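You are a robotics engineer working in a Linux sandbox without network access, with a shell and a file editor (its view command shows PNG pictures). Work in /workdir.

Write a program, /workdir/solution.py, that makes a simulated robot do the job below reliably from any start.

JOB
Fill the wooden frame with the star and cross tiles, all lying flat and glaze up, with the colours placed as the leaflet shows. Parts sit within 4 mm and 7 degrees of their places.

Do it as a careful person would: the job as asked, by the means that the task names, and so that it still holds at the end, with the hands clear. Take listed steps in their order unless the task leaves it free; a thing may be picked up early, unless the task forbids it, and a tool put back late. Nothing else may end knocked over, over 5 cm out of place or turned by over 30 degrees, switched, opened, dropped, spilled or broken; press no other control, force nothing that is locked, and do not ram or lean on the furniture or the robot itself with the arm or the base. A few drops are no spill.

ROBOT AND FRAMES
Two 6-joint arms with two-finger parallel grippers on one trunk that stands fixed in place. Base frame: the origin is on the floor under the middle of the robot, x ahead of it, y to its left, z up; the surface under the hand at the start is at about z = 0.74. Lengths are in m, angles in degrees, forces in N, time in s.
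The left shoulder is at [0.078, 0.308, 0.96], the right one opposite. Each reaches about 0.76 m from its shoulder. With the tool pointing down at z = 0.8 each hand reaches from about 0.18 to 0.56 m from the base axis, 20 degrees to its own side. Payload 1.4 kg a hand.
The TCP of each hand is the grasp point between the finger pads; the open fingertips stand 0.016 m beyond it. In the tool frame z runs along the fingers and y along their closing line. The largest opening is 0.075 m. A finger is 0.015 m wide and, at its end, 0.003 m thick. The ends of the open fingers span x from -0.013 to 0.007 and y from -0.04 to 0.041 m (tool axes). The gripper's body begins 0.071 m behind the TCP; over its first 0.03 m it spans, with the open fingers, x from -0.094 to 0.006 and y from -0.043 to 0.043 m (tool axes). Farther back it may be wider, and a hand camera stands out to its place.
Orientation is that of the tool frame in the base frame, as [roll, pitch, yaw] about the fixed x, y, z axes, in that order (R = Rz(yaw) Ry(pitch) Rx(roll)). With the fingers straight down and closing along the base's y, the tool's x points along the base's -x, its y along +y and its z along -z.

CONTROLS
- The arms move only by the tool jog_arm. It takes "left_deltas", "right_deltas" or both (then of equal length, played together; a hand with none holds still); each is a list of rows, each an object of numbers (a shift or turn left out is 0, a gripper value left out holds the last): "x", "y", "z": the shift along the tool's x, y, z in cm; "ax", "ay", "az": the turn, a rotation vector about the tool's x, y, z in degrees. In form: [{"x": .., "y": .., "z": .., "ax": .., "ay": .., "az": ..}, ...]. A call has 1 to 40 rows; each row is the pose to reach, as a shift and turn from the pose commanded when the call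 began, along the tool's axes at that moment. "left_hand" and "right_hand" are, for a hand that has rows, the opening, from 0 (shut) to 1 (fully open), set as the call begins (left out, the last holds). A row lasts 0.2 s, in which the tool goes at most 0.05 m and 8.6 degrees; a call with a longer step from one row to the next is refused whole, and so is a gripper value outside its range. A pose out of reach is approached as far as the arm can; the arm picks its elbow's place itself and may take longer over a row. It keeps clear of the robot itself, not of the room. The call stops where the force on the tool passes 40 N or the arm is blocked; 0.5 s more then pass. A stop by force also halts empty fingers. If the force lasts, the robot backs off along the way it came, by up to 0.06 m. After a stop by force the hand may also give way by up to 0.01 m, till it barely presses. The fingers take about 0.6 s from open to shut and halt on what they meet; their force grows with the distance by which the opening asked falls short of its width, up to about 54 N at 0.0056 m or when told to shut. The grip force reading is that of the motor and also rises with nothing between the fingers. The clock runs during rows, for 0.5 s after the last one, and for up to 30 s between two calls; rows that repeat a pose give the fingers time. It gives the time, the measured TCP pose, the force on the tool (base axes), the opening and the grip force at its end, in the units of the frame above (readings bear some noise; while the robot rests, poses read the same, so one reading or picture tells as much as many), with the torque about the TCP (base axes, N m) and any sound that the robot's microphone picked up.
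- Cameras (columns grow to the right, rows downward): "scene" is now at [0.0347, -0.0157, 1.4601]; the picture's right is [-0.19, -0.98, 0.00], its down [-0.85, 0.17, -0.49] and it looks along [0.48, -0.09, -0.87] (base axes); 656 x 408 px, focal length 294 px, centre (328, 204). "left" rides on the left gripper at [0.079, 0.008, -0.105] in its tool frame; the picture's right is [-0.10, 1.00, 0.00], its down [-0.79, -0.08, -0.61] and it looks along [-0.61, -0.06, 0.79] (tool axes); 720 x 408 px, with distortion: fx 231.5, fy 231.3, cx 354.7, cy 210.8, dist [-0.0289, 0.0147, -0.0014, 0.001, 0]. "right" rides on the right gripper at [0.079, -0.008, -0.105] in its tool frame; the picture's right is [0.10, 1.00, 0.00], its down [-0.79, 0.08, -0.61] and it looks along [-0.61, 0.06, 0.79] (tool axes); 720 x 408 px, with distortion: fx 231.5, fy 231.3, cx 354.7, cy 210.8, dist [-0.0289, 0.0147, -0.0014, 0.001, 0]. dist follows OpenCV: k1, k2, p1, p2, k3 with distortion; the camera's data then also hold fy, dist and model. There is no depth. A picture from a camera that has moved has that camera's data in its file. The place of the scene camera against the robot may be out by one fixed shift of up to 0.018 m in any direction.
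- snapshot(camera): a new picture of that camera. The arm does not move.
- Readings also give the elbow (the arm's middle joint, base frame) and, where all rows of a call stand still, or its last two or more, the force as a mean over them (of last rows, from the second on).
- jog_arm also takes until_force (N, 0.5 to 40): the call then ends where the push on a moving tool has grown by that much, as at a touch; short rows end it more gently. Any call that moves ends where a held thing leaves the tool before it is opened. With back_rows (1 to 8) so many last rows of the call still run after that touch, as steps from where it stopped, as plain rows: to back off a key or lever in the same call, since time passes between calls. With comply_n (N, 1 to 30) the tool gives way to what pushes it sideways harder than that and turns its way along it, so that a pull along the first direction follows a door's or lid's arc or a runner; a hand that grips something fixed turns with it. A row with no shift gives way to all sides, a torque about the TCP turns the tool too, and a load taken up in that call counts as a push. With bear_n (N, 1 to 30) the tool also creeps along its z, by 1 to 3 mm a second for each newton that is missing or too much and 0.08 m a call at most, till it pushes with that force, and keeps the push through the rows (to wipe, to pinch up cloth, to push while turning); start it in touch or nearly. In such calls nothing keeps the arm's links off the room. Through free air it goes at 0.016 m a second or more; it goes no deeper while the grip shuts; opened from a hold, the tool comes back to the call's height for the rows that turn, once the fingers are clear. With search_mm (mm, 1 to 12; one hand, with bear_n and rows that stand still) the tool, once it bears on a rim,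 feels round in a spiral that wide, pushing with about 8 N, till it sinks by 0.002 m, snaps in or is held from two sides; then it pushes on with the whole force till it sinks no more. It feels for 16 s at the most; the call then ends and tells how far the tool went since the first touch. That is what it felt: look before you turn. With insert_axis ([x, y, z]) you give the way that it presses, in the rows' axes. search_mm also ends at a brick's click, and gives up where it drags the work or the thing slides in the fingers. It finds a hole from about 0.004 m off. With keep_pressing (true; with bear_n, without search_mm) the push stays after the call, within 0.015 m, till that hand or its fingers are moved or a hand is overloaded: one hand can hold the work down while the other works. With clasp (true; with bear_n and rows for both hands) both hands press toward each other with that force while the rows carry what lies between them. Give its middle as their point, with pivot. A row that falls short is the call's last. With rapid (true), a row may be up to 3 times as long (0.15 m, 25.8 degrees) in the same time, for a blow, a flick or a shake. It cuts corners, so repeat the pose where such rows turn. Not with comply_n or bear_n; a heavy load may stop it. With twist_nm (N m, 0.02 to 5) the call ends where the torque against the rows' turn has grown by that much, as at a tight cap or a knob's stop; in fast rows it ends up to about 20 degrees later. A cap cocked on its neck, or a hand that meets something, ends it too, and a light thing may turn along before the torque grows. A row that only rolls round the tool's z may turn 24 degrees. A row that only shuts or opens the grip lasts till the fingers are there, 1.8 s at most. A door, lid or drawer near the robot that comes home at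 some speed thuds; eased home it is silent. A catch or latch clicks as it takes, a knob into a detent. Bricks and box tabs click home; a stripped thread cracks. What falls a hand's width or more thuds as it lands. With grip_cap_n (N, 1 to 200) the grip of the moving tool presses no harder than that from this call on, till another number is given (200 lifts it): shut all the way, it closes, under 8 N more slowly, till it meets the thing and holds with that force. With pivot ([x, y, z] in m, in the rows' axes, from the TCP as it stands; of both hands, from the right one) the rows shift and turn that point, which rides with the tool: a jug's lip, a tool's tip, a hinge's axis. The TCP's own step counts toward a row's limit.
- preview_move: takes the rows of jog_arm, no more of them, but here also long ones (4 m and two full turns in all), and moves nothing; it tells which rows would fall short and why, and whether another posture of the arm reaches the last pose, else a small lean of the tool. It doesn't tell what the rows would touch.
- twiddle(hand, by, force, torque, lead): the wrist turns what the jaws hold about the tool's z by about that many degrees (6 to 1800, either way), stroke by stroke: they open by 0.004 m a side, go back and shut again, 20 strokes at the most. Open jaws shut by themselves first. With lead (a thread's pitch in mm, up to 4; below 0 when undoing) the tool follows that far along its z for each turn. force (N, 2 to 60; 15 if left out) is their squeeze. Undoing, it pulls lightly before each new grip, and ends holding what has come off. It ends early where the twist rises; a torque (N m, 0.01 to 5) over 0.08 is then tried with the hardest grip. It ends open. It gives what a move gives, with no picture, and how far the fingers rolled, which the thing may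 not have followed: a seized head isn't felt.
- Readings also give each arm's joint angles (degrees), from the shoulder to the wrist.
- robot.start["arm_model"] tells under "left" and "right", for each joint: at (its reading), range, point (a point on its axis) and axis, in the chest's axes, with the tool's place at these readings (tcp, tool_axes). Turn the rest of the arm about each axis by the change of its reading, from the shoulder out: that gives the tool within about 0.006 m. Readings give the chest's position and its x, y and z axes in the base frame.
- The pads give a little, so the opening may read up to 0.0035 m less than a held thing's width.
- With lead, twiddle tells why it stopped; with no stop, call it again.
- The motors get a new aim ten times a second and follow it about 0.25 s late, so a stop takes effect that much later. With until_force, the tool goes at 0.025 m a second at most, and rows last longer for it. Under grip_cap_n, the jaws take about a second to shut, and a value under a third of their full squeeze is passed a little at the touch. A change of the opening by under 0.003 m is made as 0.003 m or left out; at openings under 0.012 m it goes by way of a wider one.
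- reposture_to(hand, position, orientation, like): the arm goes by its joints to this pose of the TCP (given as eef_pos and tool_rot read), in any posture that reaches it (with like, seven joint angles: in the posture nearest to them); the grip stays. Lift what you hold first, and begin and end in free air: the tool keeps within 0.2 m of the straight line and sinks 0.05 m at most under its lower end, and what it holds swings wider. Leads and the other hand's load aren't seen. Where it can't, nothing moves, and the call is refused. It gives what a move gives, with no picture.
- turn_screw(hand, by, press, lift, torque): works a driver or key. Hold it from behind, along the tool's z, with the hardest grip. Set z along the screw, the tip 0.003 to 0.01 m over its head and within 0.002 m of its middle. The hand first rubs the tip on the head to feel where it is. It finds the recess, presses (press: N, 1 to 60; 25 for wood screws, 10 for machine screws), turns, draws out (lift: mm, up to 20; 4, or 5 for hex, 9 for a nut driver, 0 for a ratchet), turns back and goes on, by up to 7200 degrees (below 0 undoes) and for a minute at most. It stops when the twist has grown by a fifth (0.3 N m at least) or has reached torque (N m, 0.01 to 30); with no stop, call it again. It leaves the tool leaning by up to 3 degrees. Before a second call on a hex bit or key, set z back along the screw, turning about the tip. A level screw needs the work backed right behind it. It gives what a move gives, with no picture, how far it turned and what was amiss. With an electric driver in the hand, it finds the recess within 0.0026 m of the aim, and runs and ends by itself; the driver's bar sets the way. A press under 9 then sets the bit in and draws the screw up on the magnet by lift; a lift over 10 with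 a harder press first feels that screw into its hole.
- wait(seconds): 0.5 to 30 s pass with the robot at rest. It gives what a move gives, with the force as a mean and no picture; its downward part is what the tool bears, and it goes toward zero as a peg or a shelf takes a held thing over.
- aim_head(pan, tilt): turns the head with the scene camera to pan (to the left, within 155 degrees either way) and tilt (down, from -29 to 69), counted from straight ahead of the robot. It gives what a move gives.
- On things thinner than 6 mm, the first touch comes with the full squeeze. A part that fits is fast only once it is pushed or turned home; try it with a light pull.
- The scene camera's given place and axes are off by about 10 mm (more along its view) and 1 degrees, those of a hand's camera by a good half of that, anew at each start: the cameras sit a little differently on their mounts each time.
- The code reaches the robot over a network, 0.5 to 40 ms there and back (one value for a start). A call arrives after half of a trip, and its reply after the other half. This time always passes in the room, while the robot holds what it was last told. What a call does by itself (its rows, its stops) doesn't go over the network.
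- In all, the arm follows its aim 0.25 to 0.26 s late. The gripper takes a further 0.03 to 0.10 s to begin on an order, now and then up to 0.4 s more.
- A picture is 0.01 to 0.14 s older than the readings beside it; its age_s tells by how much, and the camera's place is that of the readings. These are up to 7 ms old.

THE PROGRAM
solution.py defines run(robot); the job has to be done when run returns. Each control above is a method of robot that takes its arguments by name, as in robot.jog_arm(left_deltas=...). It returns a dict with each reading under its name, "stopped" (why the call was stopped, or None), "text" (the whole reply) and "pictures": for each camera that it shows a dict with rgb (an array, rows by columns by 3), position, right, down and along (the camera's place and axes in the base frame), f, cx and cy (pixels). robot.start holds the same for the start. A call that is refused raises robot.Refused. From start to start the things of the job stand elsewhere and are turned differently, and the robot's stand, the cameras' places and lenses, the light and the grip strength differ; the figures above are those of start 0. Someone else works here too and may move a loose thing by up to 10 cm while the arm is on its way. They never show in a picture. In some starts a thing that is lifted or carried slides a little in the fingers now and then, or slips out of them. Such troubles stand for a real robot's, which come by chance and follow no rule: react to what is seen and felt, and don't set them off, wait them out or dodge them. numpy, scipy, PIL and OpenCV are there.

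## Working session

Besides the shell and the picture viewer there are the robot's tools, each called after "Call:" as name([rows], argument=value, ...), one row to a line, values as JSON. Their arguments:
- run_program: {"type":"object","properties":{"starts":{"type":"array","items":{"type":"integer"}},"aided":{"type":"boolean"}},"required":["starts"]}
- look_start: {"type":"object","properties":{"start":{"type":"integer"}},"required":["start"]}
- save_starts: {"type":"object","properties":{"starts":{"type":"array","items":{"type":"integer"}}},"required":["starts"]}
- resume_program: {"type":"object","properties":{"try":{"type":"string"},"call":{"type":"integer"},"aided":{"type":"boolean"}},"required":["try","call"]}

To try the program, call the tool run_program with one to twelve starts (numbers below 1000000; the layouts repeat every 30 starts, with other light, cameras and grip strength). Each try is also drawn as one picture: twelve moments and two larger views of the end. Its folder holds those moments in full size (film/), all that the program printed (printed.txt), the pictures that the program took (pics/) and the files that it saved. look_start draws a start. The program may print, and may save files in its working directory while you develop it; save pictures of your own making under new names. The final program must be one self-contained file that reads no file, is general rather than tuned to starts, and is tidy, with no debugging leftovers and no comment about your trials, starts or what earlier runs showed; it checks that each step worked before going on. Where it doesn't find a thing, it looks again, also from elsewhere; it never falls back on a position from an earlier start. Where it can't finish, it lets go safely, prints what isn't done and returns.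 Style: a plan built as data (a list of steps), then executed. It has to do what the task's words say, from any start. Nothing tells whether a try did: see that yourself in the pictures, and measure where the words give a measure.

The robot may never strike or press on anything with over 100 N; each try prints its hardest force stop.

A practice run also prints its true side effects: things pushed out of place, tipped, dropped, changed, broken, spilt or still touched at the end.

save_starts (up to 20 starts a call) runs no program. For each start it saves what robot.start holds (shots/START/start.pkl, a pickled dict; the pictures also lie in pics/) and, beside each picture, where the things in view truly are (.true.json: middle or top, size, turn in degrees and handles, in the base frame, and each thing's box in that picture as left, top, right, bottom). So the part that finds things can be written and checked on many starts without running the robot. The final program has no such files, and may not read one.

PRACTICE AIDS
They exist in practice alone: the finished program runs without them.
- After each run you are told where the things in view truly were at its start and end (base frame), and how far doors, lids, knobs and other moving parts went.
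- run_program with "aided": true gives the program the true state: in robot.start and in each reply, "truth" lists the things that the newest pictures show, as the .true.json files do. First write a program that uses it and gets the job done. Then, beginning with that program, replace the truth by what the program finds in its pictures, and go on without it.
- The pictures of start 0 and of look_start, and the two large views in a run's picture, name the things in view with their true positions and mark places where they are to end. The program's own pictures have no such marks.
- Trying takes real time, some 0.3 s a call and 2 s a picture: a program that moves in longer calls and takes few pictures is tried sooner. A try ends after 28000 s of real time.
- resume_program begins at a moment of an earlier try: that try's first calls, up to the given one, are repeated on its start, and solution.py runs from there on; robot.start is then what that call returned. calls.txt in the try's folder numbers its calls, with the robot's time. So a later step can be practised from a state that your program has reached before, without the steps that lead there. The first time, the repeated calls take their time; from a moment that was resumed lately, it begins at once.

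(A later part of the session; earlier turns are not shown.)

```bash
cd /workdir; cat src/d_plan.py
```

```text
# ---------------------------------------------------------------- choosing grips and places

GRIP_DEPTH = 4.5 * MM
PAD_LIP = 2.3 * MM      # the fingers touch things this far below their outline
TILTS = np.arange(0, 41, 5) * DEG
PLATFORM = 0.165        # the hand has to stay ahead of this x
HAND_OUTLINE = np.array([(0.1, 0.03, -0.11), (0.1, -0.03, -0.11), (-0.095, 0.045, -0.09), (-0.095, -0.045, -0.09)])

# Where the fingertips take each kind of tile (x and heading in its axes), its width there, and the grip's drawback.
GRIPS = {"star": [(0, (22.5 + 45 * k) * DEG, 55 * MM, 0) for k in range(8)],
         "cross": [(0, (45 + 90 * k) * DEG, 45 * MM, 0) for k in range(4)],
         "half": [(15.9 * MM, np.pi / 2, 31 * MM, 0), (15.9 * MM, -np.pi / 2, 31 * MM, 0),
                  (19.5 * MM, 0, 18 * MM, 0.5), (19.5 * MM, np.pi, 18 * MM, 4)]}


def grip_pose(x, yaw, tilt, z=0.0):
    """The tool pose whose pads reach GRIP_DEPTH below z and are centred on x at that height."""
    pose = hand_pose(0, 0, 0, 0, tilt)
    tip, knee = apply(pose, FINGER[0, 1:3]), apply(pose, FINGER[1, 1:3])
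    sunk = tip[:, 2].min() + GRIP_DEPTH
    section = tip + (knee - tip) * ((sunk - tip[:, 2]) / (knee - tip)[:, 2])[:, None]
    return planar(x, 0, yaw, z) @ shift(-section[:, 0].mean(), 0, -sunk) @ pose


@cache
def fingertips(opening, margin):
    """Points on the ends of both fingers, grown by a margin."""
    points = []
    for side in (1, -1):
        for share in (0, 0.15, 0.3, 0.5):
            section = (1 - share) * FINGER[0] + share * FINGER[1] + margin * np.array([(1, 1, 0), (1, 0, 0), (-1, 0, 0), (-1, 1, 0)])
            section = (section + [0, opening / 2, 0]) * [1, side, 1]
            points += [section, around(section, 3 * MM)[:, :3]]
    return np.vstack(points)


def headroom(obstacles, pose, opening, margin):
    """How far the fingers can sink from a tool pose before they meet an obstacle."""
    points = apply(pose, fingertips(round(opening, 3), margin))
    return (points[:, 2] - obstacles.heights(points)[:, 0]).min() - PAD_LIP


def strain(side, pose):
    """How awkward a tool pose is to work in; infinite where it is out of reach."""
    room = joint_room(side, pose)
    if room < 0 or apply(pose, HAND_OUTLINE)[:, 0].min() < PLATFORM:
        return np.inf
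    room = min(room, joint_room(side, lifted(pose, 50 * MM)))
    return np.inf if room < 0 else (12 * DEG / (room + 4 * DEG)) ** 2 + 0.3 * backward(side, pose)[5] ** 2


@dataclass
class Grasp:
    side: str
    pose: np.ndarray        # of the tool, in the tile's axes
    tilt: float
    width: float            # of the tile between the pads
    opening: float          # with which the fingers come down
    cost: float


@cache
def all_grasps(kind):
    return [Grasp(side, grip_pose(x, yaw, tilt), tilt, width, width + 20 * MM, drawback + ((tilt - 8 * DEG) / (25 * DEG)) ** 2)
            for side in SHOULDER for x, yaw, width, drawback in GRIPS[kind] for tilt in TILTS]


def pickups(tile, obstacles):
    """The grasps that reach a tile with the fingers clear of its neighbours."""
    for grasp in all_grasps(tile.kind):
        pose = tile.pose @ grasp.pose
        cost = grasp.cost + strain(grasp.side, pose)
        for spare, margin, drawback in ((20, 4, 0), (14, 3, 0.5), (9, 2, 2), (6, 1, 6), (4, 0, 12)) if cost < np.inf else ():
            opening = grasp.width + spare * MM
            if min(headroom(obstacles, pose, gap, margin * MM) for gap in (opening, grasp.width + 3 * MM)) > 0:
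                yield replace(grasp, opening=opening, cost=cost + drawback)
                break


def insertion(grasp, kind, frame, slot):
    """The cost of setting a tile into a slot with a grasp, and the best of the tile's like turns for that."""
    turned = [slot @ turn("z", spin) for spin in np.arange(0, 6.2, SYMMETRY[kind])]
    costs = [2 * strain(grasp.side, frame @ pose @ grasp.pose) for pose in turned]
    return min(costs) + (grasp.tilt / (18 * DEG)) ** 2, turned[np.argmin(costs)]


def snug(slot, empty):
    """Where a tile is best left: a little off its slot, away from the neighbouring slots that are still empty."""
    away = sum((slot[:3, 3] - other[:3, 3] for other in empty if apart(slot, other) < 1.5 * S), np.zeros(3))
    return shift(*1.1 * MM * away / max(norm(away), MM)) @ slot


def distances(free, cell):
    """How far each cell is from the nearest one that is not free; below 0 within those."""
    outside, inside = (cv2.distanceTransform(np.pad(cells.astype(np.uint8), 1), cv2.DIST_L2, 5) for cells in (free, ~free))
    return (outside - inside)[1:-1, 1:-1] * cell


def leeway(shape, kind, slot):
    """The small shift from its slot at which a tile has the most room to come down."""
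    room = distances(shape.map < RIM - MM, shape.CELL)
    outline = apply(slot, around(OUTLINE[kind], 1.5 * MM)[:, :3])
    shifts = ground_grid((0, 0), 2.5 * MM, 0.25 * MM, 0).reshape(-1, 3)
    tight = np.maximum(3 * MM - shape.sample(room, outline + shifts[:, None], 0), 0)
    return shifts[np.argmin((tight ** 2).mean(1) + 0.03 * (shifts ** 2).sum(1))]


class Cloth:
    """The free part of the table, as the scene camera shows it, in the frame's axes."""
    CELL = 4 * MM

    def __init__(self, view, frame):
        self.frame = frame
        self.grid = ground_grid((0.48, 0), (0.36, 0.68), self.CELL, TABLE)
        pixels = view.pixels(self.grid)
        colours = np.log(np.maximum(cv2.blur(view.colours(pixels), (3, 3)), 0) + 10)
        beside = (abs(apply(inv(frame), self.grid)[..., :2]) - OUTER).max(2)
        colours -= np.median(colours[(beside > 0.01) & (beside < 0.03)], 0)
        shown = view.shows(pixels)
        bare = shown & (colours.std(2) < 0.04) & (colours.mean(2) > -0.7)
        view.cover(apply(inv(view.pose) @ frame, np.vstack([raised(rectangle(*OUTER), z) for z in (0, TABLE - FRAME_TOP)])), 3)
        self.bare, self.bare_without_frame = (distances(cv2.medianBlur(free.astype(np.uint8), 3) > 0, self.CELL)
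                                              for free in (bare, bare | shown & ~view.shows(pixels)))

    def room(self, layer, points):
        cells = ((apply(self.frame, points) - self.grid[0, 0])[:, :2] / self.CELL).round().astype(int)
        return layer[tuple(np.clip(cells, 0, np.array(layer.shape) - 1).T)]


def awkwardness(frame):
    """How far a pose of the frame is from that in which both arms work best."""
    return ((frame[0, 3] - 0.335) / 0.025) ** 2 + (frame[1, 3] / 0.06) ** 2 + ((heading(frame) + 8 * DEG) / (18 * DEG)) ** 2


def drag_path(start, goal):
    """Poses of the frame on its way to a goal; it leaves the gap between the trays before it moves sideways."""
    (dx, dy), swing = goal[:2, 3] - start[:2, 3], heading(goal) - heading(start)
    return [planar(start[0, 3] + dx * t, start[1, 3] + dy * t ** 3, heading(start) + swing * min(1, 1.5 * t), FRAME_TOP)
            for t in (0.35, 0.7, 0.85, 1)]


def work_place(cloth, frame):
    """The handiest pose to which the frame can be slid over bare cloth."""
    rim = around(raised(rectangle(*OUTER)), 15 * MM)[:, :3]

    def cost(goal):
        rooms = [cloth.room(cloth.bare_without_frame, apply(inv(frame) @ pose, rim)).min() for pose in drag_path(frame, goal)]
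        return awkwardness(goal) + (np.maximum(14 * MM - np.array(rooms), 0) ** 2).sum() / (7 * MM) ** 2

    return min((planar(x, frame[1, 3] + y, yaw * DEG, FRAME_TOP) for x in np.arange(0.32, 0.43, 0.015)
                for y in np.arange(-0.14, 0.141, 0.01) for yaw in (-16, -8, 0, 8)), key=cost)
```

```bash
cd /workdir; sed -n 1,330p src/e_job.py
```

```text
# ---------------------------------------------------------------- the job

TRAVEL = FRAME_TOP + 35 * MM        # height of the fingertips on the way
DETOUR = 5.0                        # cost of setting a tile down and taking it anew
GOOD, POOR = 0.55, 0.38             # scores of fits
PLAY = 0.7 * MM                      # by which a laid tile may shift from one picture to the next
ATTEMPTS = 7


class Trouble(Exception):
    """A step did not go as it should."""


def outward(arm):
    return 1 if arm.side == "left" else -1


def sideways(off, kind):
    """The farthest that a corner of a tile's foot is from where it belongs, seen from above."""
    foot = OUTLINE[kind] - [0, 0, THICK - 3 * MM]
    return norm((apply(off, foot) - foot)[:, :2], axis=1).max()


def slot_pose(x, y, yaw):
    return planar(x * S, y * S, yaw * DEG)


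class Job:
    def __init__(self, robot):
        self.robot = robot
        self.arms = {side: Arm(robot, side) for side in SHOULDER}
        self.busy = None            # the arm that is out over the table
        self.home = None            # where the frame lay at first
        self.tiles = []             # loose tiles
        self.hints = []             # places where a tile was last seen
        self.laid = []              # tiles in the frame, in its axes
        self.shape = EMPTY_FRAME
        self.held = None            # the tile in the hand, with its pose in the tool's axes
        self.hold = None            # that pose as it was taken, or after its last slide
        self.width = 0.0            # its width between the pads
        self.origin = None          # where it was taken from
        self.setbacks = 0           # in the present step
        self.chance = np.random.default_rng(0)

    # ---- moving about

    def park(self, arm):
        rest = hand_pose(0.25, 0.46 * outward(arm), 0.93, 25 * DEG * outward(arm), 0)
        arm.go(lifted(arm.tool, max(0, 0.87 - arm.tool[2, 3])), rest, rest=0)
        if self.busy is arm:
            self.busy = None

    def travel(self, arm, goal, opening=None):
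        if self.busy not in (None, arm):
            self.park(self.busy)
        self.busy = arm
        ways = [lifted(pose, max(0, TRAVEL - apply(pose, FINGERTIP)[2])) for pose in (arm.tool, goal)]
        if not arm.go(*(ways if apart(arm.tool, goal) > 0.03 else []), goal, opening=opening):
            raise Trouble("the arm was stopped on its way")

    def hover(self, arm, x, y):
        """Takes the open hand to where its camera looks down on a place."""
        swing = np.arctan2(y - SHOULDER[arm.side][1], x - SHOULDER[arm.side][0])
        poses = [planar(x, y, yaw, 0.885) @ hand_pose(-back, 0, 0, 0, tilt * DEG) for yaw in (swing / 3, swing)
                 for back, tilt in ((-0.02, -10), (0.02, 5), (0.06, 15), (0.11, 25), (0.16, 30))]
        costs = [strain(arm.side, pose) + 0.3 * (k % 5) + 0.4 * (k // 5) + self.whim() for k, pose in enumerate(poses)]
        if min(costs) == np.inf:
            raise Trouble("the place cannot be looked at")
        self.travel(arm, poses[np.argmin(costs)], FULL_OPENING)

    def steer(self, arm, locate, stages):
        """Lowers the fingertips onto the pose that locate finds anew in each picture.

        Each stage is a height above that pose, and how near to come to it sideways and in height.
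        """
        for _ in range(12):
            goal = locate(arm.look())
            miss = apply(arm.tool, FINGERTIP) - apply(goal, FINGERTIP)
            while norm(miss[:2]) < stages[0][1] and abs(miss[2] - stages[0][0]) < stages[0][2]:
                if not (stages := stages[1:]):
                    return
            arm.nudge(lifted(goal, stages[0][0]), FINGERTIP, 0.6 * stages[0][2])
        raise Trouble("the fingers did not get down to their place")

    def nearer_arm(self, y):
        return self.arms["left" if y > 0 else "right"]

    def whim(self):
        """After setbacks, other ways get their chance."""
        return self.chance.uniform(0, 1.5 * self.setbacks)

    # ---- the frame

    def survey(self):
        """Looks over the table with the scene camera; corrects each arm's idea of the frame where that is far off."""
        if self.busy:
            self.park(self.busy)
        grid = ground_grid((0.48, 0), (0.34, 0.45), 2.5 * MM, FRAME_TOP + RIM)
        for pan, tilt in ((0, 62), (15, 55), (-15, 55), (0, 68)):
            self.robot.aim_head(pan=pan, tilt=tilt)
            view = View(self.robot.snapshot(camera="scene")["pictures"]["scene"])
            poses = [inv(view.pose) @ level(pose, FRAME_TOP) for pose in search(view, EMPTY_FRAME, grid, all_yaws("frame", 3 * DEG), 8)]
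            fits = [fit(view, EMPTY_FRAME.edges(pose), pose, loose(10, 10, 12, 1, 4), (5, 3, 2, 2)) for pose in poses]
            if fits and merit(found := max(fits, key=merit)) > POOR:
                break
        else:
            raise Trouble("the frame is not in sight")
        seen = view.pose @ found.pose
        for arm in self.arms.values():
            known = np.eye(4) if arm.frame is None else arm.frame
            swing = wrap(heading(seen) - heading(known), np.pi)
            if apart(seen, known) > 45 * MM or abs(swing) > 8 * DEG:
                arm.frame = planar(*seen[:2, 3], heading(known) + swing, FRAME_TOP)
        return Cloth(view, level(seen @ turn("z", np.pi * (seen[:3, 0] @ arm.frame[:3, 0] < 0)), FRAME_TOP))

    def see_frame(self, arm, view):
        """Finds the frame, and the tiles in it, in a picture of the hand's camera."""
        def fitted(pose, own, tries):
            there = inv(view.pose) @ pose
            edges = self.shape.edges(there)
            return best_fit(view, edges, there, arm.freedom(pose, own), tries, 0.62, play_of(edges, self.laid, PLAY))

        found = fitted(arm.frame, loose(4, 4, 0, 0, 2), 3)
        if merit(found) < GOOD:
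            grid = ground_grid(arm.frame[:2, 3], 0.16, 3 * MM, FRAME_TOP + RIM)
            yaws = heading(arm.frame) + np.arange(-45, 46, 3) * DEG
            found = max([found] + [fitted(level(pose, FRAME_TOP), loose(8, 8, 0, 0, 3), 4)
                                   for pose in search(view, EMPTY_FRAME, grid, yaws, 5)], key=merit)
        if merit(found) < POOR:
            raise Trouble("the frame is not where it was")
        if merit(found) > GOOD:
            for tile, amounts in zip(self.laid, found.amounts[:-12].reshape(-1, 3)):
                tile.slide(*PLAY * amounts)
            self.update_shape()
        arm.frame = level(arm.accept(view, found), FRAME_TOP)
        for other in self.arms.values():
            if apart(other.frame, arm.frame) > 25 * MM:
                other.frame = arm.frame
        return arm.frame

    def update_shape(self):
        self.shape = Shape(frame_prisms(self.laid))

    def unlaid(self):
        return [entry for entry in LEAFLET if all(apart(slot_pose(*entry[2:]), tile.slot) > MM for tile in self.laid)]

    def pull_frame(self):
        """Pinches the frame's near wall and slides it to where both arms reach every slot."""
        cloth = self.survey()
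        frame = self.arms["right"].frame
        goal = work_place(cloth, frame)
        if awkwardness(frame) < awkwardness(goal) + 3:
            return
        grips = [(arm, shift(y=y) @ grip_pose(-(OUTER[0] + INNER[0]) / 2, yaw, tilt, RIM - MM), (tilt / (20 * DEG)) ** 2 + abs(y) / S)
                 for arm in self.arms.values() for y in (0, S, -S) for yaw in (-np.pi / 2, np.pi / 2) for tilt in TILTS]
        costs = [drawback + strain(arm.side, frame @ pose) + strain(arm.side, goal @ pose) + self.whim()
                 if headroom(self.shape, pose, 36 * MM, MM) > 0 else np.inf for arm, pose, drawback in grips]
        if min(costs) == np.inf:
            raise Trouble("the frame is out of reach")
        arm, pose, _ = grips[np.argmin(costs)]
        self.travel(arm, lifted(arm.frame @ pose, 60 * MM), 40 * MM)
        if apart(frame, self.see_frame(arm, arm.look())) > 45 * MM:
            raise Trouble("the frame has been moved")
        path = drag_path(arm.frame, arm.frame @ inv(frame) @ goal)
        arm.go(lifted(arm.frame @ pose, 22 * MM), pace=SLOW)
        self.steer(arm, lambda view: self.see_frame(arm, view) @ pose, [(19 * MM, 4 * MM, 8 * MM), (0, 4 * MM, 1.7 * MM)])
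        arm.grip(0)
        for stop in path + path[-1:] * 2:
            if abs(arm.opening - (OUTER[0] - INNER[0])) > 5 * MM:
                raise Trouble("the frame is not in the hand")
            if apart(self.see_frame(arm, arm.look()), stop) > 8 * MM:
                hold = inv(arm.tool) @ arm.frame
                arm.haul(stop @ inv(hold))
                arm.frame = level(arm.tool @ hold, FRAME_TOP)
        arm.relax()
        self.let_go(arm)
        self.see_frame(arm, arm.look())

    # ---- finding tiles

    def identify(self, arm, view, kind, pose, tilt):
        """Fits a kind of tile to the picture near a pose; gives its colour and the fit, or None."""
        known = [tile.colour for tile in self.tiles if tile.kind == kind and apart(tile.pose, pose) < 20 * MM]
        there, fitted, found = inv(view.pose) @ pose, None, None
        for _ in range(2):
            colour = glaze(view, kind, found.pose if found else there)
            colour = known[0] if known and colour in (None, "unclear") else colour
            if colour in (None, fitted):
                break
            freedom = arm.freedom(pose, loose(5, 5, 4, tilt, 5))
            fitted, found = colour, best_fit(view, tile_shape(kind, colour).edges(there), there, freedom, 0)
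        return (colour, found) if colour and found.seen > 0.65 and merit(found) > (POOR if known else 0.48) else None

    def spot(self, arm, view, middle, reach, heights=(TRAY + THICK,), tilt=0):
        """Brings the list of loose tiles up to date with what a picture shows about a place."""
        finds = []
        for z in heights:
            grid = ground_grid(middle, reach, 1.5 * MM, z)
            for kind in GRIPS:
                for pose in search(view, tile_shape(kind, "white" if kind == "star" else "teal"), grid, all_yaws(kind), 12):
                    if result := self.identify(arm, view, kind, pose, tilt):
                        colour, found = result
                        whole = kind != "half" and colour != "unclear" and found.seen > 0.9
                        finds.append((merit(found) + 0.1 * whole, kind, colour, found))
        finds.sort(key=lambda find: -find[0])
        if finds and merit(finds[0][3]) > GOOD:
            arm.accept(view, finds[0][3])
        fresh = []
        for _, kind, colour, found in finds:
            pose = view.pose @ found.pose
            if all(apart(pose, other.pose) > 27 * MM for other in fresh):
                fresh.append(Tile(kind, colour, pose if tilt and lean(pose) > 5 * DEG else level(pose, pose[2, 3])))
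        fresh = [tile for tile in fresh if self.is_loose(inv(arm.frame) @ tile.pose)]

        def outdated(old):
            in_sight = view.shows(view.pixels(apply(old.pose, OUTLINE[old.kind]))[None]).all()
            near = abs(old.pose[:2, 3] - middle).max() < reach - 10 * MM and norm(old.pose[:3, 3] - view.pose[:3, 3]) < 0.25
            return in_sight and near or any(apart(old.pose, tile.pose) < 30 * MM for tile in fresh)

        self.tiles = fresh + [old for old in self.tiles if not outdated(old)]

    def is_loose(self, place):
        """Whether a tile seen at this place in the frame's axes is neither a laid one nor a corner piece."""
        if (abs(place[:2, 3]) > np.array(OUTER) + 10 * MM).any():
            return True
        seated = any(apart(place, laid.pose) < 25 * MM for laid in self.laid) and place[2, 3] < 8 * MM
        return not seated and place[2, 3] > -8 * MM

    def on_frame(self, pose):
        place = inv(self.nearer_arm(pose[1, 3]).frame) @ pose
        return (abs(place[:2, 3]) < np.array(OUTER) + 20 * MM).all()

    def look_about(self, x, y):
        arm = self.nearer_arm(y)
        self.hover(arm, x, y)
        view, heights = arm.look(), (TRAY + THICK,)
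        if apart(shift(x, y), arm.frame) < 0.17:
            self.see_frame(arm, view)
            heights += (FRAME_TOP + 3 * MM, FRAME_TOP + THICK)
        self.spot(arm, view, (x, y), 0.2, heights, 8 * (len(heights) > 1))

    def missing(self, wanted):
        return Counter(entry[:2] for entry in wanted) - Counter((tile.kind, tile.colour) for tile in self.tiles)

    def find_tiles(self, wanted):
        """Looks from one place after another, the likeliest first, until all the wanted tiles are known."""
        (x0, y0), frame = self.home[:2, 3], self.arms["right"].frame
        trays = [(np.clip(x0, 0.46, 0.56) + dx, y0 + side * dy) for dx, dy in ((-0.04, 0.3), (0.05, 0.27), (-0.07, 0.38)) for side in (1, -1)]
        elsewhere = [(x, y) for y in (0.48, 0.3, 0.1, -0.1, -0.3, -0.48) for x in (0.3, 0.43, 0.56)[::1 if y in (0.48, 0.1, -0.3) else -1]]
        places, self.hints = self.hints + trays + [tuple(frame[:2, 3])] + elsewhere, []
        for x, y in places:
            if not self.missing(wanted):
                return
            with suppress(Trouble):
                self.look_about(x, y)

    def see_tile(self, arm, view, tile):
        flat = lean(tile.pose) < 5 * DEG
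        there = inv(view.pose) @ tile.pose
        freedom = arm.freedom(tile.pose, loose(3, 3, 1.5, 0 if flat else 4, 4))
        found = best_fit(view, tile_shape(tile.kind, tile.colour).edges(there), there, freedom, 6, 0.68)
        if merit(found) < POOR:
            self.tiles.remove(tile)
            self.hints.append(tuple(tile.pose[:2, 3]))
            raise Trouble("the tile is not where it was")
        pose = arm.accept(view, found)
        tile.pose = level(pose, pose[2, 3]) if flat else pose
        return tile.pose

    def obstacles(self, tile):
        others = [other.prism(1) for other in self.tiles if other is not tile]
        return Shape(frame_prisms(self.laid, self.nearer_arm(tile.pose[1, 3]).frame) + others)

    # ---- choosing the way of a tile

    def direct_route(self, tiles, slot):
        routes = [(np.inf, None, None, None)]
        for tile in tiles:
            for grasp in pickups(tile, self.obstacles(tile)):
                cost, turned = insertion(grasp, tile.kind, self.arms[grasp.side].frame, slot)
                routes.append((grasp.cost + cost + self.whim(), tile, grasp, turned))
        return min(routes, key=lambda route: route[0])

    def bare_places(self):
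        """Poses in which a tile can lie on bare cloth, with room for the fingers."""
        cloth = self.survey()
        places = ground_grid((0.42, 0), (0.16, 0.48), 0.04, TABLE + THICK).reshape(-1, 3)
        places = places[cloth.room(cloth.bare, apply(inv(self.arms["right"].frame), places)) > 65 * MM]
        return [planar(x, y, yaw, z) for x, y, z in places for yaw in np.arange(0, 6.2, 30 * DEG)]

    def detour(self, tiles, slot):
        """The best way to set a tile down on bare cloth, so that a good grip takes it from there into its slot."""
        rests, kind, frame = self.bare_places(), tiles[0].kind, self.arms["right"].frame
        firsts = [(tile, grasp) for tile in tiles for grasp in pickups(tile, self.obstacles(tile))]
        firsts = sorted(firsts, key=lambda first: first[1].cost + self.whim())[:16]
        lasts = [(grasp.cost + insertion(grasp, kind, frame, slot)[0], grasp) for grasp in all_grasps(kind) if grasp.tilt < 22 * DEG]
        lasts = sorted(lasts, key=lambda last: last[0])[:24]
        routes = [(np.inf, None, None, None)]
        for rest in rests if firsts else ():
            cost, k = min((grasp.cost + strain(grasp.side, rest @ grasp.pose), k) for k, (_, grasp) in enumerate(firsts))
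            if cost < np.inf:
                cost += min(later + strain(grasp.side, rest @ grasp.pose) for later, grasp in lasts)
                routes.append((cost + DETOUR + 2 * apart(rest, firsts[k][0].pose), *firsts[k], rest))
        return min(routes, key=lambda route: route[0])

    # ---- handling tiles

    def approach(self, tile, grasp):
        """Looks at a tile and its neighbours from above; gives it as seen now, and the grasp as it now fits."""
        arm = self.arms[grasp.side]
        self.travel(arm, lifted(tile.pose @ grasp.pose, 55 * MM), FULL_OPENING)
        view, raised_up = arm.look(), self.on_frame(tile.pose)
        if raised_up:
            self.see_frame(arm, view)
        height = tile.pose[2, 3] if raised_up else np.clip(tile.pose[2, 3], TABLE + THICK, TRAY + THICK)
        self.spot(arm, view, tile.pose[:2, 3], 0.14, (height,), 8 * (raised_up or lean(tile.pose) > 5 * DEG))
        for now in self.tiles:
            swing = wrap(heading(now.pose) - heading(tile.pose), SYMMETRY[tile.kind])
            if (now.kind, now.colour) == (tile.kind, tile.colour) and apart(now.pose, tile.pose) < 25 * MM and abs(swing) < 15 * DEG:
                now.pose = now.pose @ turn("z", SYMMETRY[tile.kind] * round(wrap(heading(tile.pose) - heading(now.pose)) / SYMMETRY[tile.kind]))
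                for option in pickups(now, self.obstacles(now)):
                    if option.pose is grasp.pose and option.cost < grasp.cost + 2:
                        return now, option
        self.hints.append(tuple(tile.pose[:2, 3]))
        raise Trouble("things have changed about the tile")

    def pick(self, tile, grasp):
        arm = self.arms[grasp.side]
```

```bash
cd /workdir; sed -n 330,610p src/e_job.py; cat dev/debug.py dev/n.sh dev/x3.py
```

```text
        arm = self.arms[grasp.side]
        tile, grasp = self.approach(tile, grasp)
        arm.go(lifted(tile.pose @ grasp.pose, GRIP_DEPTH + 8 * MM), pace=SLOW, opening=grasp.opening)
        stages = [(GRIP_DEPTH + 5 * MM, max((grasp.opening - grasp.width) / 6, 1.2 * MM), 6 * MM), (0, 1.8 * MM, 1.3 * MM)]
        self.steer(arm, lambda view: self.see_tile(arm, view, tile) @ grasp.pose, stages)
        arm.grip(0)
        self.tiles.remove(tile)
        self.held, self.width, self.origin = Tile(tile.kind, tile.colour, None), grasp.width, tile.pose
        self.hold = self.held.pose = inv(arm.tool) @ tile.pose
        self.see_held(arm, loose(1.5, 1.5, 0.25, 0.7, 4))
        self.hold = self.held.pose
        arm.go(lifted(arm.tool, 28 * MM), pace=2 * SLOW, rest=0)

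    def holding(self, arm):
        return self.held is not None and abs(arm.opening - self.width) < 9 * MM

    def see_held(self, arm, freedom=loose(0.4, 0.4, 0.1, 0.8, 1)):
        """Finds the tile in the fingers, also where it has slid; gives the picture with the tile masked."""
        view, tile = arm.look(), self.held
        if not self.holding(arm):
            raise Trouble("the tile is not in the hand")
        there = inv(arm.camera) @ self.hold
        edges = tile_shape(tile.kind, tile.colour).edges(there)
        sliding = carried(inv(self.hold), np.diag([2.5 * MM, 0.5 * MM, 1.5 * MM, 1 * DEG, 6 * DEG, 2 * DEG]))
        found, slid = best_fit(view, edges, there, freedom, 2, 0.6), best_fit(view, edges, there, sliding, 8, 0.6)
        if slid.score > found.score + 0.12:
            found, self.hold = slid, arm.camera @ slid.pose
        if found.score < 0.25:
            raise Trouble("the tile does not sit well in the hand")
        tile.pose = arm.camera @ found.pose
        if (colour := glaze(view, tile.kind, found.pose)) not in (tile.colour, "unclear", None) and found.score > POOR:
            tile.colour = colour
            raise Trouble("the tile has another colour")
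        view.cover(apply(found.pose, np.vstack([OUTLINE[tile.kind], OUTLINE[tile.kind] - [0, 0, THICK]])), 2)
        return view

    def let_go(self, arm):
        arm.grip(min(arm.opening + 7 * MM, FULL_OPENING))
        self.held = None
        self.withdraw(arm)

    def withdraw(self, arm):
        arm.go(lifted(arm.tool, 16 * MM), pace=SLOW, rest=0)
        arm.go(lifted(arm.tool, 35 * MM), opening=FULL_OPENING)

    def set_down(self, arm, rest):
        self.travel(arm, lifted(rest, 25 * MM) @ inv(self.held.pose))
        with suppress(Trouble):
            self.see_held(arm)
        arm.go(lifted(rest, -2 * MM) @ inv(self.held.pose), pace=SLOW, learn=False)
        if self.holding(arm):
            self.tiles.append(Tile(self.held.kind, self.held.colour, rest))
        self.hints.append(tuple(rest[:2, 3]))
        self.let_go(arm)

    def place_held(self, arm, place):
        """Looks how high the held tile is above a place in the frame, and how far beside it."""
        self.see_frame(arm, self.see_held(arm))
        off = inv(arm.frame @ place) @ arm.tool @ self.held.pose
        return off[2, 3], sideways(off, self.held.kind)

    def carry(self, arm, place, height):
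        """The tool pose that has the held tile at a height above a place in the frame."""
        return arm.frame @ lifted(place, height) @ inv(self.held.pose)

    def ease(self, arm, place, height, slack=MM, learn=True):
        foot = apply(self.held.pose, np.array([0, 0, 3 * MM - THICK]))
        arm.nudge(self.carry(arm, place, height), foot, slack, learn=learn)

    def lowest(self, arm, slot):
        """The height of the held tile in its slot at which the fingers are just clear of its neighbours."""
        return max(0, -headroom(self.shape, slot @ inv(self.held.pose), arm.opening + 4 * MM, 3 * MM)) + 1.3 * MM

    def enter(self, arm, slot):
        """Lines the held tile up over the gap that its neighbours leave, and lowers it into that."""
        for _ in range(3):
            if strain(arm.side, self.carry(arm, slot, 0)) == np.inf:
                raise Trouble("the slot is out of reach")
            self.travel(arm, self.carry(arm, slot, THICK + 25 * MM))
            if self.place_held(arm, slot)[1] < 30 * MM:
                break
        place, stalls = shift(*leeway(self.shape, self.held.kind, slot)) @ slot, 0
        arm.go(self.carry(arm, place, THICK + 7 * MM), pace=SLOW)
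        for attempt in range(20):
            height, miss = self.place_held(arm, place)
            lowest = self.lowest(arm, slot)
            if height < max(THICK - 5 * MM, min(lowest + 1.5 * MM, THICK - 2.5 * MM)):
                return
            dither = 0.4 * MM * min(stalls, 4) * turn("z", 2.4 * stalls)[:3, 0]
            place = shift(*leeway(self.shape, self.held.kind, slot) + dither) @ slot
            if height < THICK - 1.5 * MM or height < THICK + 9 * MM and miss < (1.5 + 0.08 * attempt) * MM:
                self.ease(arm, place, min(max(lowest, 7 * MM), height - (5 + min(stalls, 5)) * MM), learn=False)
                stalls += 1
            else:
                self.ease(arm, place, THICK + 3.5 * MM, 1.5 * MM)
        raise Trouble("the tile does not go into its slot")

    def seat(self, arm, slot):
        """Takes the held tile down in its slot and up against the neighbours that lie there, and lets it go."""
        place, push = snug(slot, [slot_pose(*entry[2:]) for entry in self.unlaid()]), np.zeros(3)
        for attempt in range(6):
            now = inv(arm.frame) @ arm.tool @ self.held.pose
            lowest, short = self.lowest(arm, slot), (place - now)[:3, 3] * [1, 1, 0]
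            intrusion = (slot - now)[:3, 3] @ (place - slot)[:3, 3] / MM
            low = now[2, 3] < max(lowest + 1.5 * MM, 6 * MM)
            if low and sideways(inv(place) @ now, self.held.kind) < (1.5 + 0.25 * attempt) * MM and intrusion <= 0.2 * attempt * MM:
                break
            self.ease(arm, shift(*push) @ place, max(lowest, 3 * MM), 0.7 * MM, learn=False)
            height, miss = self.place_held(arm, slot)
            stuck = apart(inv(arm.frame) @ arm.tool @ self.held.pose, now) < 0.5 * MM
            push = (push + short) * stuck
        else:
            if height > lowest + 5 * MM or miss > 3.5 * MM:
                raise Trouble("the tile does not go down in its slot")
        self.laid.append(replace(self.held, pose=inv(arm.frame) @ arm.tool @ self.held.pose, slot=slot))
        self.laid[-1].slide()
        self.update_shape()
        self.let_go(arm)

    def measure(self, arm, view, tile):
        """Finds a laid tile in the picture; gives its pose in the frame's axes, or None where it is not seen."""
        there = inv(view.pose) @ arm.frame @ tile.pose
        edges = self.shape.edges(inv(view.pose) @ arm.frame)
        edges = edges[edges[:, 10] == FIXED_PARTS + self.laid.index(tile)]
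        flat = best_fit(view, edges, inv(view.pose) @ arm.frame, carried(tile.pose, loose(1.2, 1.2, 0.4, 0.5, 2)), 4, 0.72)
        if flat.score > 0.72:
            return tile.pose
        askew = best_fit(view, tile_shape(tile.kind, tile.colour).edges(there), there @ shift(z=5 * MM), loose(3, 3, 4, 9, 5), 20, 0.9)
        if askew.score > max(flat.score + 0.12, 0.5):
            return inv(arm.frame) @ view.pose @ askew.pose
        return tile.pose if flat.score > POOR else None

    def press(self, arm, tile, pose):
        """Sets the fingertips on a tile that hangs at a pose, and works it toward its slot."""
        middle = np.array([GRIPS[tile.kind][0][0], 0, 0])
        top, home = apply(arm.frame @ pose, middle), apply(arm.frame @ tile.slot, middle)
        hands = [hand_pose(*top, yaw * DEG, tilt) for yaw in range(-60, 61, 15) for tilt in TILTS[:5]]
        hand = min(hands, key=lambda hand: strain(arm.side, hand) + lean(hand @ DOWN))
        self.travel(arm, lifted(hand, 30 * MM), 14 * MM)
        hand = inv(arm.frame) @ hand
        self.steer(arm, lambda view: self.see_frame(arm, view) @ hand, [(8 * MM, 3 * MM, 3 * MM)])
        way = (home - top) * [1, 1, 0]
        way *= 1 + 6 * MM / max(norm(way), MM)
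        down = lifted(arm.frame @ hand, FRAME_TOP - top[2] - 3 * MM)
        strokes = [shift(*apply(turn("z", angle * DEG), way)) @ down for angle in (0, 60, -60, 0)]
        arm.go(down, *strokes, down, pace=CREEP, learn=False)
        self.withdraw(arm)

    def check(self, arm, tile):
        """Makes sure that a tile lies flat in its slot, and presses it home where it hangs."""
        unseen = 0
        for attempt in range(5):
            view = arm.look()
            self.see_frame(arm, view)
            pose = self.measure(arm, view, tile)
            if pose is None:
                if (unseen := unseen + 1) > 2:
                    break
            elif apply(pose, OUTLINE[tile.kind])[:, 2].max() < 6 * MM:
                return
            elif apart(pose, tile.slot) > 12 * MM:
                break
            elif attempt:
                self.press(arm, tile, pose)
                continue
            self.hover(arm, *(arm.frame @ tile.slot)[:2, 3] + self.chance.uniform(-0.03, 0.03, 2))
        self.laid.remove(tile)
        self.update_shape()
        self.hints.append(tuple(arm.frame[:2, 3]))
        raise Trouble("the tile does not lie flat")

    def recover(self):
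        """Gets the hand empty and clear after a setback."""
        arm = self.busy
        if arm is None:
            return
        arm.relax()
        if not self.holding(arm):
            if self.held:
                self.hints.insert(0, tuple(arm.tool[:2, 3]))
            return self.let_go(arm)
        arm.go(lifted(arm.tool, 25 * MM), pace=SLOW, rest=0)
        rests = self.bare_places() if self.on_frame(self.origin) else [level(self.origin, self.origin[2, 3])]
        self.set_down(arm, min(rests, key=lambda rest: strain(arm.side, rest @ inv(self.held.pose))))

    # ---- the steps of the plan

    def get_ready(self):
        for arm in self.arms.values():
            self.park(arm)
        self.survey()
        self.home = self.arms["right"].frame
        for arm in self.arms.values():
            self.hover(arm, self.home[0, 3] - 0.03, self.home[1, 3] + 0.1 * outward(arm))
            if not arm.calibrate():
                raise Trouble("the fingers are not seen well")
            self.see_frame(arm, arm.look())

    def take_stock(self):
        self.find_tiles(LEAFLET)

    def lay(self, kind, colour, *place):
        slot = slot_pose(*place)
        if (kind, colour, *place) not in self.unlaid():
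            return
        if self.setbacks > 1:
            self.pull_frame()
        for detours in range(3):
            self.find_tiles(self.unlaid() if self.setbacks else [(kind, colour)])
            tiles = [tile for tile in self.tiles if (tile.kind, tile.colour) == (kind, colour)]
            if not (tiles := [tile for tile in tiles if self.on_frame(tile.pose)] or tiles):
                raise Trouble("no such tile is found")
            cost, tile, grasp, turned = self.direct_route(tiles, slot)
            if cost > DETOUR + 4 + 1.5 * self.setbacks + 3 * detours and (detour := self.detour(tiles, slot))[0] < cost:
                self.pick(*detour[1:3])
                self.set_down(self.busy, detour[3])
            elif cost < np.inf:
                break
        else:
            raise Trouble("the tile cannot be taken to its slot")
        self.pick(tile, grasp)
        self.enter(self.busy, turned)
        self.seat(self.busy, turned)
        self.check(self.busy, self.laid[-1])

    def inspect(self):
        """Looks at all the tiles in the frame once more; those that are amiss are pressed home or laid anew."""
        for entry in LEAFLET:
            self.lay(*entry)
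        doubtful = self.laid
        for arm in self.arms.values():
            self.hover(arm, *apply(arm.frame, np.array([0, outward(arm) * S, 0]))[:2])
            self.see_frame(arm, view := arm.look())
            doubtful = [tile for tile in doubtful if self.measure(arm, view, tile) is not tile.pose]
        for tile in doubtful:
            self.hover(self.busy, *(self.busy.frame @ tile.slot)[:2, 3])
            self.check(self.busy, tile)

    def finish(self):
        if self.busy:
            self.park(self.busy)

    def persist(self, step, arguments):
        """Tries a step again and again; tells whether it worked."""
        for self.setbacks in range(ATTEMPTS):
            try:
                if self.setbacks:
                    self.recover()
                step(self, *arguments)
                return True
            except (Trouble, self.robot.Refused) as trouble:
                print(f"Setback in {step.__name__}{arguments}: {trouble}")
        return False


# Kind, colour, lattice point and heading of each tile, in the leaflet's order; x points away from the robot, y to the left.
LEAFLET = [("half", "teal", 2, 1, 180), ("half", "teal", 2, -1, 180), ("half", "teal", 0, 3, -90),
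           ("star", "yellow", 1, 2, 0), ("star", "white", 1, 0, 0), ("star", "blue", 1, -2, 0),
           ("half", "teal", 0, -3, 90), ("cross", "teal", 0, 1, 0), ("cross", "teal", 0, -1, 0),
           ("star", "blue", -1, 2, 0), ("star", "white", -1, 0, 0), ("star", "yellow", -1, -2, 0),
           ("half", "teal", -2, 1, 0), ("half", "teal", -2, -1, 0)]

PLAN = [(Job.get_ready, ()), (Job.pull_frame, ()), (Job.take_stock, ()),
        *((Job.lay, tile) for tile in LEAFLET),
        (Job.inspect, ()), (Job.finish, ())]


def run(robot):
    job = Job(robot)
    for step, arguments in PLAN:
        if not job.persist(step, arguments):
            job.persist(Job.recover, ())
            job.persist(Job.finish, ())
            print(f"Not done: stopped at {step.__name__}{arguments}; tiles not laid: {job.unlaid()}")
            return


# ======== development hooks (not part of the final program)
import time as _time, pickle as _pickle, functools as _ft, os as _os, traceback as _tb
np.set_printoptions(precision=1,suppress=True,linewidth=220,floatmode='fixed')
_notes=open('notes.txt','w');_LOG=[];_FITS=[];_N=[0];_last={}
def say(*a): print(*a,file=_notes,flush=True)
def six(m): return np.asarray(m)/np.repeat([MM,DEG],3)
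def pl(p): return '(%.0f %.0f %.1f %.1f)'%(p[0,3]*1e3,p[1,3]*1e3,p[2,3]*1e3,heading(p)/DEG)
class _Rec:
    def __init__(s,robot): s.robot=robot;s.start=robot.start;s.Refused=robot.Refused;_LOG.append(('start',{},{k:v for k,v in dict(robot.start).items() if k!='pictures'}))
    def __getattr__(s,name):
        def call(**kw):
            _N[0]+=1
            try: r=getattr(s.robot,name)(**kw)
            except s.Refused as e: say(_N[0],'!!! REFUSED',name,e);_LOG.append(('refused',kw,{}));raise
            d=dict(r)
            if 'pictures' in d: d['pictures']={c:{k:v for k,v in p.items() if k!='rgb'} for c,p in d['pictures'].items()}
            _LOG.append((name,kw,d));_last.update(d)
            if d.get('stopped') or 'out of reach' in d.get('text',''): say(_N[0],'!!!',d.get('stopped'),[l for l in d['text'].split('\n') if 'reach' in l])
            extra=[l for l in d.get('text','').split('\n') if any(w in l for w in('sound','heard','thud','click','slip','left the','microphone'))]
            if extra: say(_N[0],'!!! text',extra)
            return r
        return call
def _hook(cls,name,after=None,before=None):
    f=getattr(cls,name,None)
    if f is None: return
    @_ft.wraps(f)
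    def g(s,*a,**k):
        c=before(s,*a,**k) if before else None
        try: r=f(s,*a,**k)
        except Trouble as e:
            if not getattr(e,'said',0):
                say(_N[0],'TROUBLE in',name,e,'sc %.2f'%_last['bf'].score if 'bf' in _last else '');e.said=1
                if 'bf' in _last: _keep('bad',_last['bf'])
            raise
        if after: after(s,r,c,*a,**k)
        return r
    setattr(cls,name,g)
_fit=fit
def fit(view,edges,*a,**k): r=_fit(view,edges,*a,**k);r.edges=edges;r.view=view;_last['all']=_last.get('all',[])[-60:]+[r];return r
_bf=best_fit
def best_fit(*a,**k): _last['bf']=_bf(*a,**k);_last['bfs']=_last.get('bfs',[])[-5:]+[_last['bf']];return _last['bf']
def _keep(kind,f,**more):
    arm=_last.get('arm');_FITS.append(dict(n=_last.get('shot'),kind=kind,pose=f.pose,score=f.score,edges=f.edges.astype(np.float16),**more,**(dict(side=arm.side,op=arm.opening,cam=arm.camera,tool=arm.tool) if arm else {})))
def _find(pose): return min(_last['all'],key=lambda f:abs(f.pose-pose).max())
def _pic(s,r,c): _last['arm']=s;_last['shot']=_N[0]
_hook(Arm,'picture',_pic)
def _fol(s,r,c,path,*a,**k):
    if a[0]<FAST and k.get('rest',2):
        e=apply(forward(s.side,s.joints),FINGERTIP)-apply(forward(s.side,path[-1]),FINGERTIP);cs,sn=np.cos(s.joints[0]),np.sin(s.joints[0])
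        say(_N[0],'   move',s.side[0],'%.0f'%(a[0]*1e3),'want',(path[-1]-c)/DEG,'err',(s.joints-path[-1])/DEG,'rtz',np.array([cs*e[0]+sn*e[1],cs*e[1]-sn*e[0],e[2]])*1e3,'bias',s.bias/DEG)
VERBOSE=False
_hook(Arm,'follow',_fol,lambda s,*a,**k:s.joints.copy())
_hook(Arm,'calibrate',lambda s,r,c:say(_N[0],'CALIBRATE',s.side,r,six(untwist(inv(s.given)@s.camera)),'sc %.2f'%_last['bf'].score))
def _acc(s,r,c,view,found): _last['fit']=found
_hook(Arm,'accept',_acc)
def _truth(slot,tile):
    T=_last.get('truth') or [];fr=[t for t in T if t['name']=='tile frame']
    name={'half':'half cross tile','cross':'cross tile'}.get(tile.kind,tile.colour+' star tile');ys=[t for t in T if t['name']==name]
    if not fr or not ys: return None
    f=planar(*fr[0]['centre'][:2],wrap((fr[0]['yaw']+90)*DEG,np.pi),FRAME_TOP)@slot@shift(15.9*MM*(tile.kind=='half'))
    y=min(ys,key=lambda t:norm(t['centre']-f[:3,3]));return np.r_[apply(inv(f),np.array(y['centre'])+[0,0,.0085])*1e3,y['tilt']]
def _true(slot,tile,t):
    r=_truth(slot,tile);return '' if r is None else ' %s%s'%(t,r)
def _sc(): return 'sc %.2f seen %.2f'%(_last['fit'].score,_last['fit'].seen)
def _frame(s,r,c,arm,*a,**k):
    t='';_keep('frame',_last['fit'],laid=[(t.kind,t.colour,t.pose) for t in s.laid])
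    if _last.get('slot') is not None and s.held:
        off=inv(arm.frame@_last['slot'])@arm.tool@s.held.pose;t='OFF %s miss %.1f'%(six(untwist(off)),sideways(off,s.held.kind)*1e3)+_true(_last['slot'],s.held,'T')
    say(_N[0],' frame',pl(arm.frame),_sc(),'dq',arm.error/DEG,t)
_hook(Job,'see_frame',_frame)
def _tile(s,r,c,arm,view,tile,*a,**k):
    t='';_keep('tile',_last['fit'],tile=(tile.kind,tile.colour))
    if _last.get('grasp') is not None: t='OFF %s'%six(untwist(inv(tile.pose)@arm.tool@inv(_last['grasp'].pose)))
    say(_N[0],' tile',pl(tile.pose),_sc(),'dq',arm.error/DEG,t)
_hook(Job,'see_tile',_tile)
def _held(s,r,c,arm,*a,**k):
    f=_find(inv(arm.camera)@s.held.pose);_keep('held',f,tile=(s.held.kind,s.held.colour))
    say(_N[0],' held',six(untwist(_last['grasp'].pose@s.held.pose)),'sc %.2f seen %.2f op %.1f'%(f.score,f.seen,arm.opening*1e3),'SLID' if f is _last['bf'] else '')
_hook(Job,'see_held',_held)
def _pick(s,tile,grasp,*a,**k):
    _last['grasp']=grasp;_last['slot']=None
    say(_N[0],'PICK',grasp.side,tile.kind,tile.colour,pl(tile.pose),'tilt %.0f w %.0f op %.0f cost %.1f'%(grasp.tilt/DEG,grasp.width*1e3,grasp.opening*1e3,grasp.cost),'q',(backward(grasp.side,tile.pose@grasp.pose)/DEG).round().astype(int))
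_hook(Job,'pick',None,_pick)
def _ins(s,arm,slot,*a,**k): _last['slot']=slot;say(_N[0],'INSERT',pl(slot),'aside',leeway(s.shape,s.held.kind,slot)[:2]*1e3,'q',(backward(arm.side,arm.frame@slot@inv(s.held.pose))/DEG).round().astype(int))
_hook(Job,'enter',None,_ins)
_hook(Job,'seat',None,lambda s,arm,slot:say(_N[0],'SEAT lowest %.1f'%(s.lowest(arm,slot)*1e3),'snug',(inv(slot)@snug(slot,[slot_pose(*e[2:]) for e in s.unlaid()]))[:2,3]*1e3))
def _bfs(s,*a,**k): _last['bfs']=[]
def _mea(s,r,c,arm,view,tile,*a,**k):
    fs=_last['bfs']
    for f,kind in zip(fs,('laid','bad')): _keep(kind,f,tile=(tile.kind,tile.colour),slot=tile.pose)
    say(_N[0],' measure' if r is tile.pose and len(s.laid)==14 else 'MEASURE',tile.kind,pl(tile.slot),'none' if r is None else six(untwist(inv(tile.slot)@r)),_true(tile.slot,tile,'T'),'sc',' '.join('%.2f'%f.score for f in fs))
_hook(Job,'measure',_mea,_bfs)
_hook(Job,'spot',lambda s,r,c,*a,**k:say(_N[0],' spot',len(s.tiles),' '.join(t.kind[0]+t.colour[0]+pl(t.pose) for t in s.tiles)))
_hook(Job,'press',None,lambda s,*a:say(_N[0],'PRESS'))
_hook(Job,'set_down',None,lambda s,arm,rest,*a,**k:say(_N[0],'SET DOWN',pl(rest)))
_hook(Job,'survey',lambda s,r,c,*a,**k:say(_N[0],'SURVEY',pl(r.frame)))
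_hook(Job,'direct_route',lambda s,r,c,*a,**k:say(_N[0],'ROUTE %.1f'%r[0]))
_hook(Job,'detour',lambda s,r,c,*a,**k:say(_N[0],'DETOUR %.1f'%r[0]))
for _n in ('travel','approach','pull_frame','find_tiles','recover','lay','steer','check','get_ready','inspect'): _hook(Job,_n)
_wp=work_place
def work_place(*a): r=_wp(*a);say(_N[0],'WORK PLACE',pl(r));return r
_run=run
def run(robot):
    t=_time.time()
    try: _run(_Rec(robot))
    except Exception: say(_tb.format_exc());raise
    finally:
        say('END real time %.0f'%(_time.time()-t),'clock',_last.get('clock'),'calls',_N[0]);_pickle.dump((_LOG,_FITS),open('log.pkl','wb'))
#!/bin/bash
# n.sh run [from to]: compact notes
f=$(ls -d /workdir/runs/$1*|head -1)/notes.txt
if [ -z "$2" ]; then grep -v '^[0-9]*  ' $f; else awk -v a=$2 -v b=$3 '$1>=a&&$1<=b' $f | sed 's/ dq \[[^]]*\]//; s/  */ /g; s/\[ /[/g' | cut -c1-${4:-170}; fi
ATTEMPTS=4
```

```bash
cd /workdir; ls runs; dev/n.sh 022_start4 0 200 200 | grep -v '   move' | head -90; cat runs/022_start4/printed.txt
```

```text
002_start1
004_start4
005_start15
005_start4
006_start29
007_start4
008_start1
009_start1
010_start1
011_start23
012_start23
013_start1
014_start1
015_start1
016_start1
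017_start1
018_start1
019_start1
020_start1
021_start1
022_start23
022_start4
6 SURVEY (499 81 775.0 -1.4)
11 CALIBRATE left True [5.0 -0.2 -6.5 0.4 0.1 -0.2] sc 0.87
12 frame (502 81 775.0 -1.8) sc 0.64 seen 0.95 
18 CALIBRATE right True [-2.5 -1.4 -0.9 0.4 0.2 -0.3] sc 0.88
19 frame (471 90 775.0 -2.0) sc 0.62 seen 0.86 
22 SURVEY (499 81 775.0 -1.4)
22 WORK PLACE (335 10 775.0 -8.0)
24 frame (501 78 775.0 -2.4) sc 0.72 seen 0.67 
25 move l 8 want [1.2 8.8 -8.4 -1.2 -0.3 1.2] err [0.1 0.5 0.0 0.1 0.1 0.2] rtz [-2.0 0.1 -3.7] bias [-0.0 -0.3 -0.0 -0.0 -0.1 -0.1]
26 frame (502 78 775.0 -2.1) sc 0.74 seen 0.65 
27 move l 3 want [0.0 2.4 0.0 -2.4 -0.7 -0.5] err [-0.1 -0.1 -0.0 0.1 0.0 -0.1] rtz [0.1 -0.7 0.8] bias [-0.0 -0.2 -0.0 -0.1 -0.1 -0.0]
28 frame (502 78 775.0 -2.2) sc 0.75 seen 0.54 
30 frame (502 78 775.0 -2.2) sc 0.76 seen 0.44 
32 frame (495 75 775.0 -3.6) sc 0.77 seen 0.52 
34 frame (420 62 775.0 -9.1) sc 0.74 seen 0.55 
35 !!! stopped in row 5 (left hand): the held thing left the tool; the commanded pose is now the measured one []
35 !!! text ['stopped in row 5 (left hand): the held thing left the tool; the commanded pose is now the measured one']
37 move l 8 want [0.0 0.0 0.0 0.0 0.0 0.0] err [0.0 -0.0 0.0 -0.0 -0.0 0.0] rtz [-0.0 0.1 -0.0] bias [-0.0 -0.2 -0.0 -0.1 -0.1 -0.0]
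43 SURVEY (382 55 775.0 -6.6)
43 WORK PLACE (335 12 775.0 -8.0)
45 frame (274 41 775.0 -6.4) sc 0.79 seen 0.57 
46 move r 8 want [0.0 0.0 0.0 0.0 0.0 0.0] err [-0.2 -0.2 0.3 -0.2 0.1 -0.1] rtz [-0.1 -1.5 0.2] bias [0.0 0.0 0.0 0.0 0.0 0.0]
52 SURVEY (305 24 775.0 -6.7)
52 WORK PLACE (335 21 775.0 -8.0)
54 SURVEY (305 24 775.0 -6.7)
54 WORK PLACE (335 21 775.0 -8.0)
Setback in pull_frame(): the frame is not in the hand
Setback in pull_frame(): the frame has been moved
Setback in pull_frame(): the frame is out of reach
Setback in pull_frame(): the frame is out of reach
Not done: stopped at pull_frame(); tiles not laid: [('half', 'teal', 2, 1, 180), ('half', 'teal', 2, -1, 180), ('half', 'teal', 0, 3, -90), ('star', 'yellow', 1, 2, 0), ('star', 'white', 1, 0, 0), ('star', 'blue', 1, -2, 0), ('half', 'teal', 0, -3, 90), ('cross', 'teal', 0, 1, 0), ('cross', 'teal', 0, -1, 0), ('star', 'blue', -1, 2, 0), ('star', 'white', -1, 0, 0), ('star', 'yellow', -1, -2, 0), ('half', 'teal', -2, 1, 0), ('half', 'teal', -2, -1, 0)]
```

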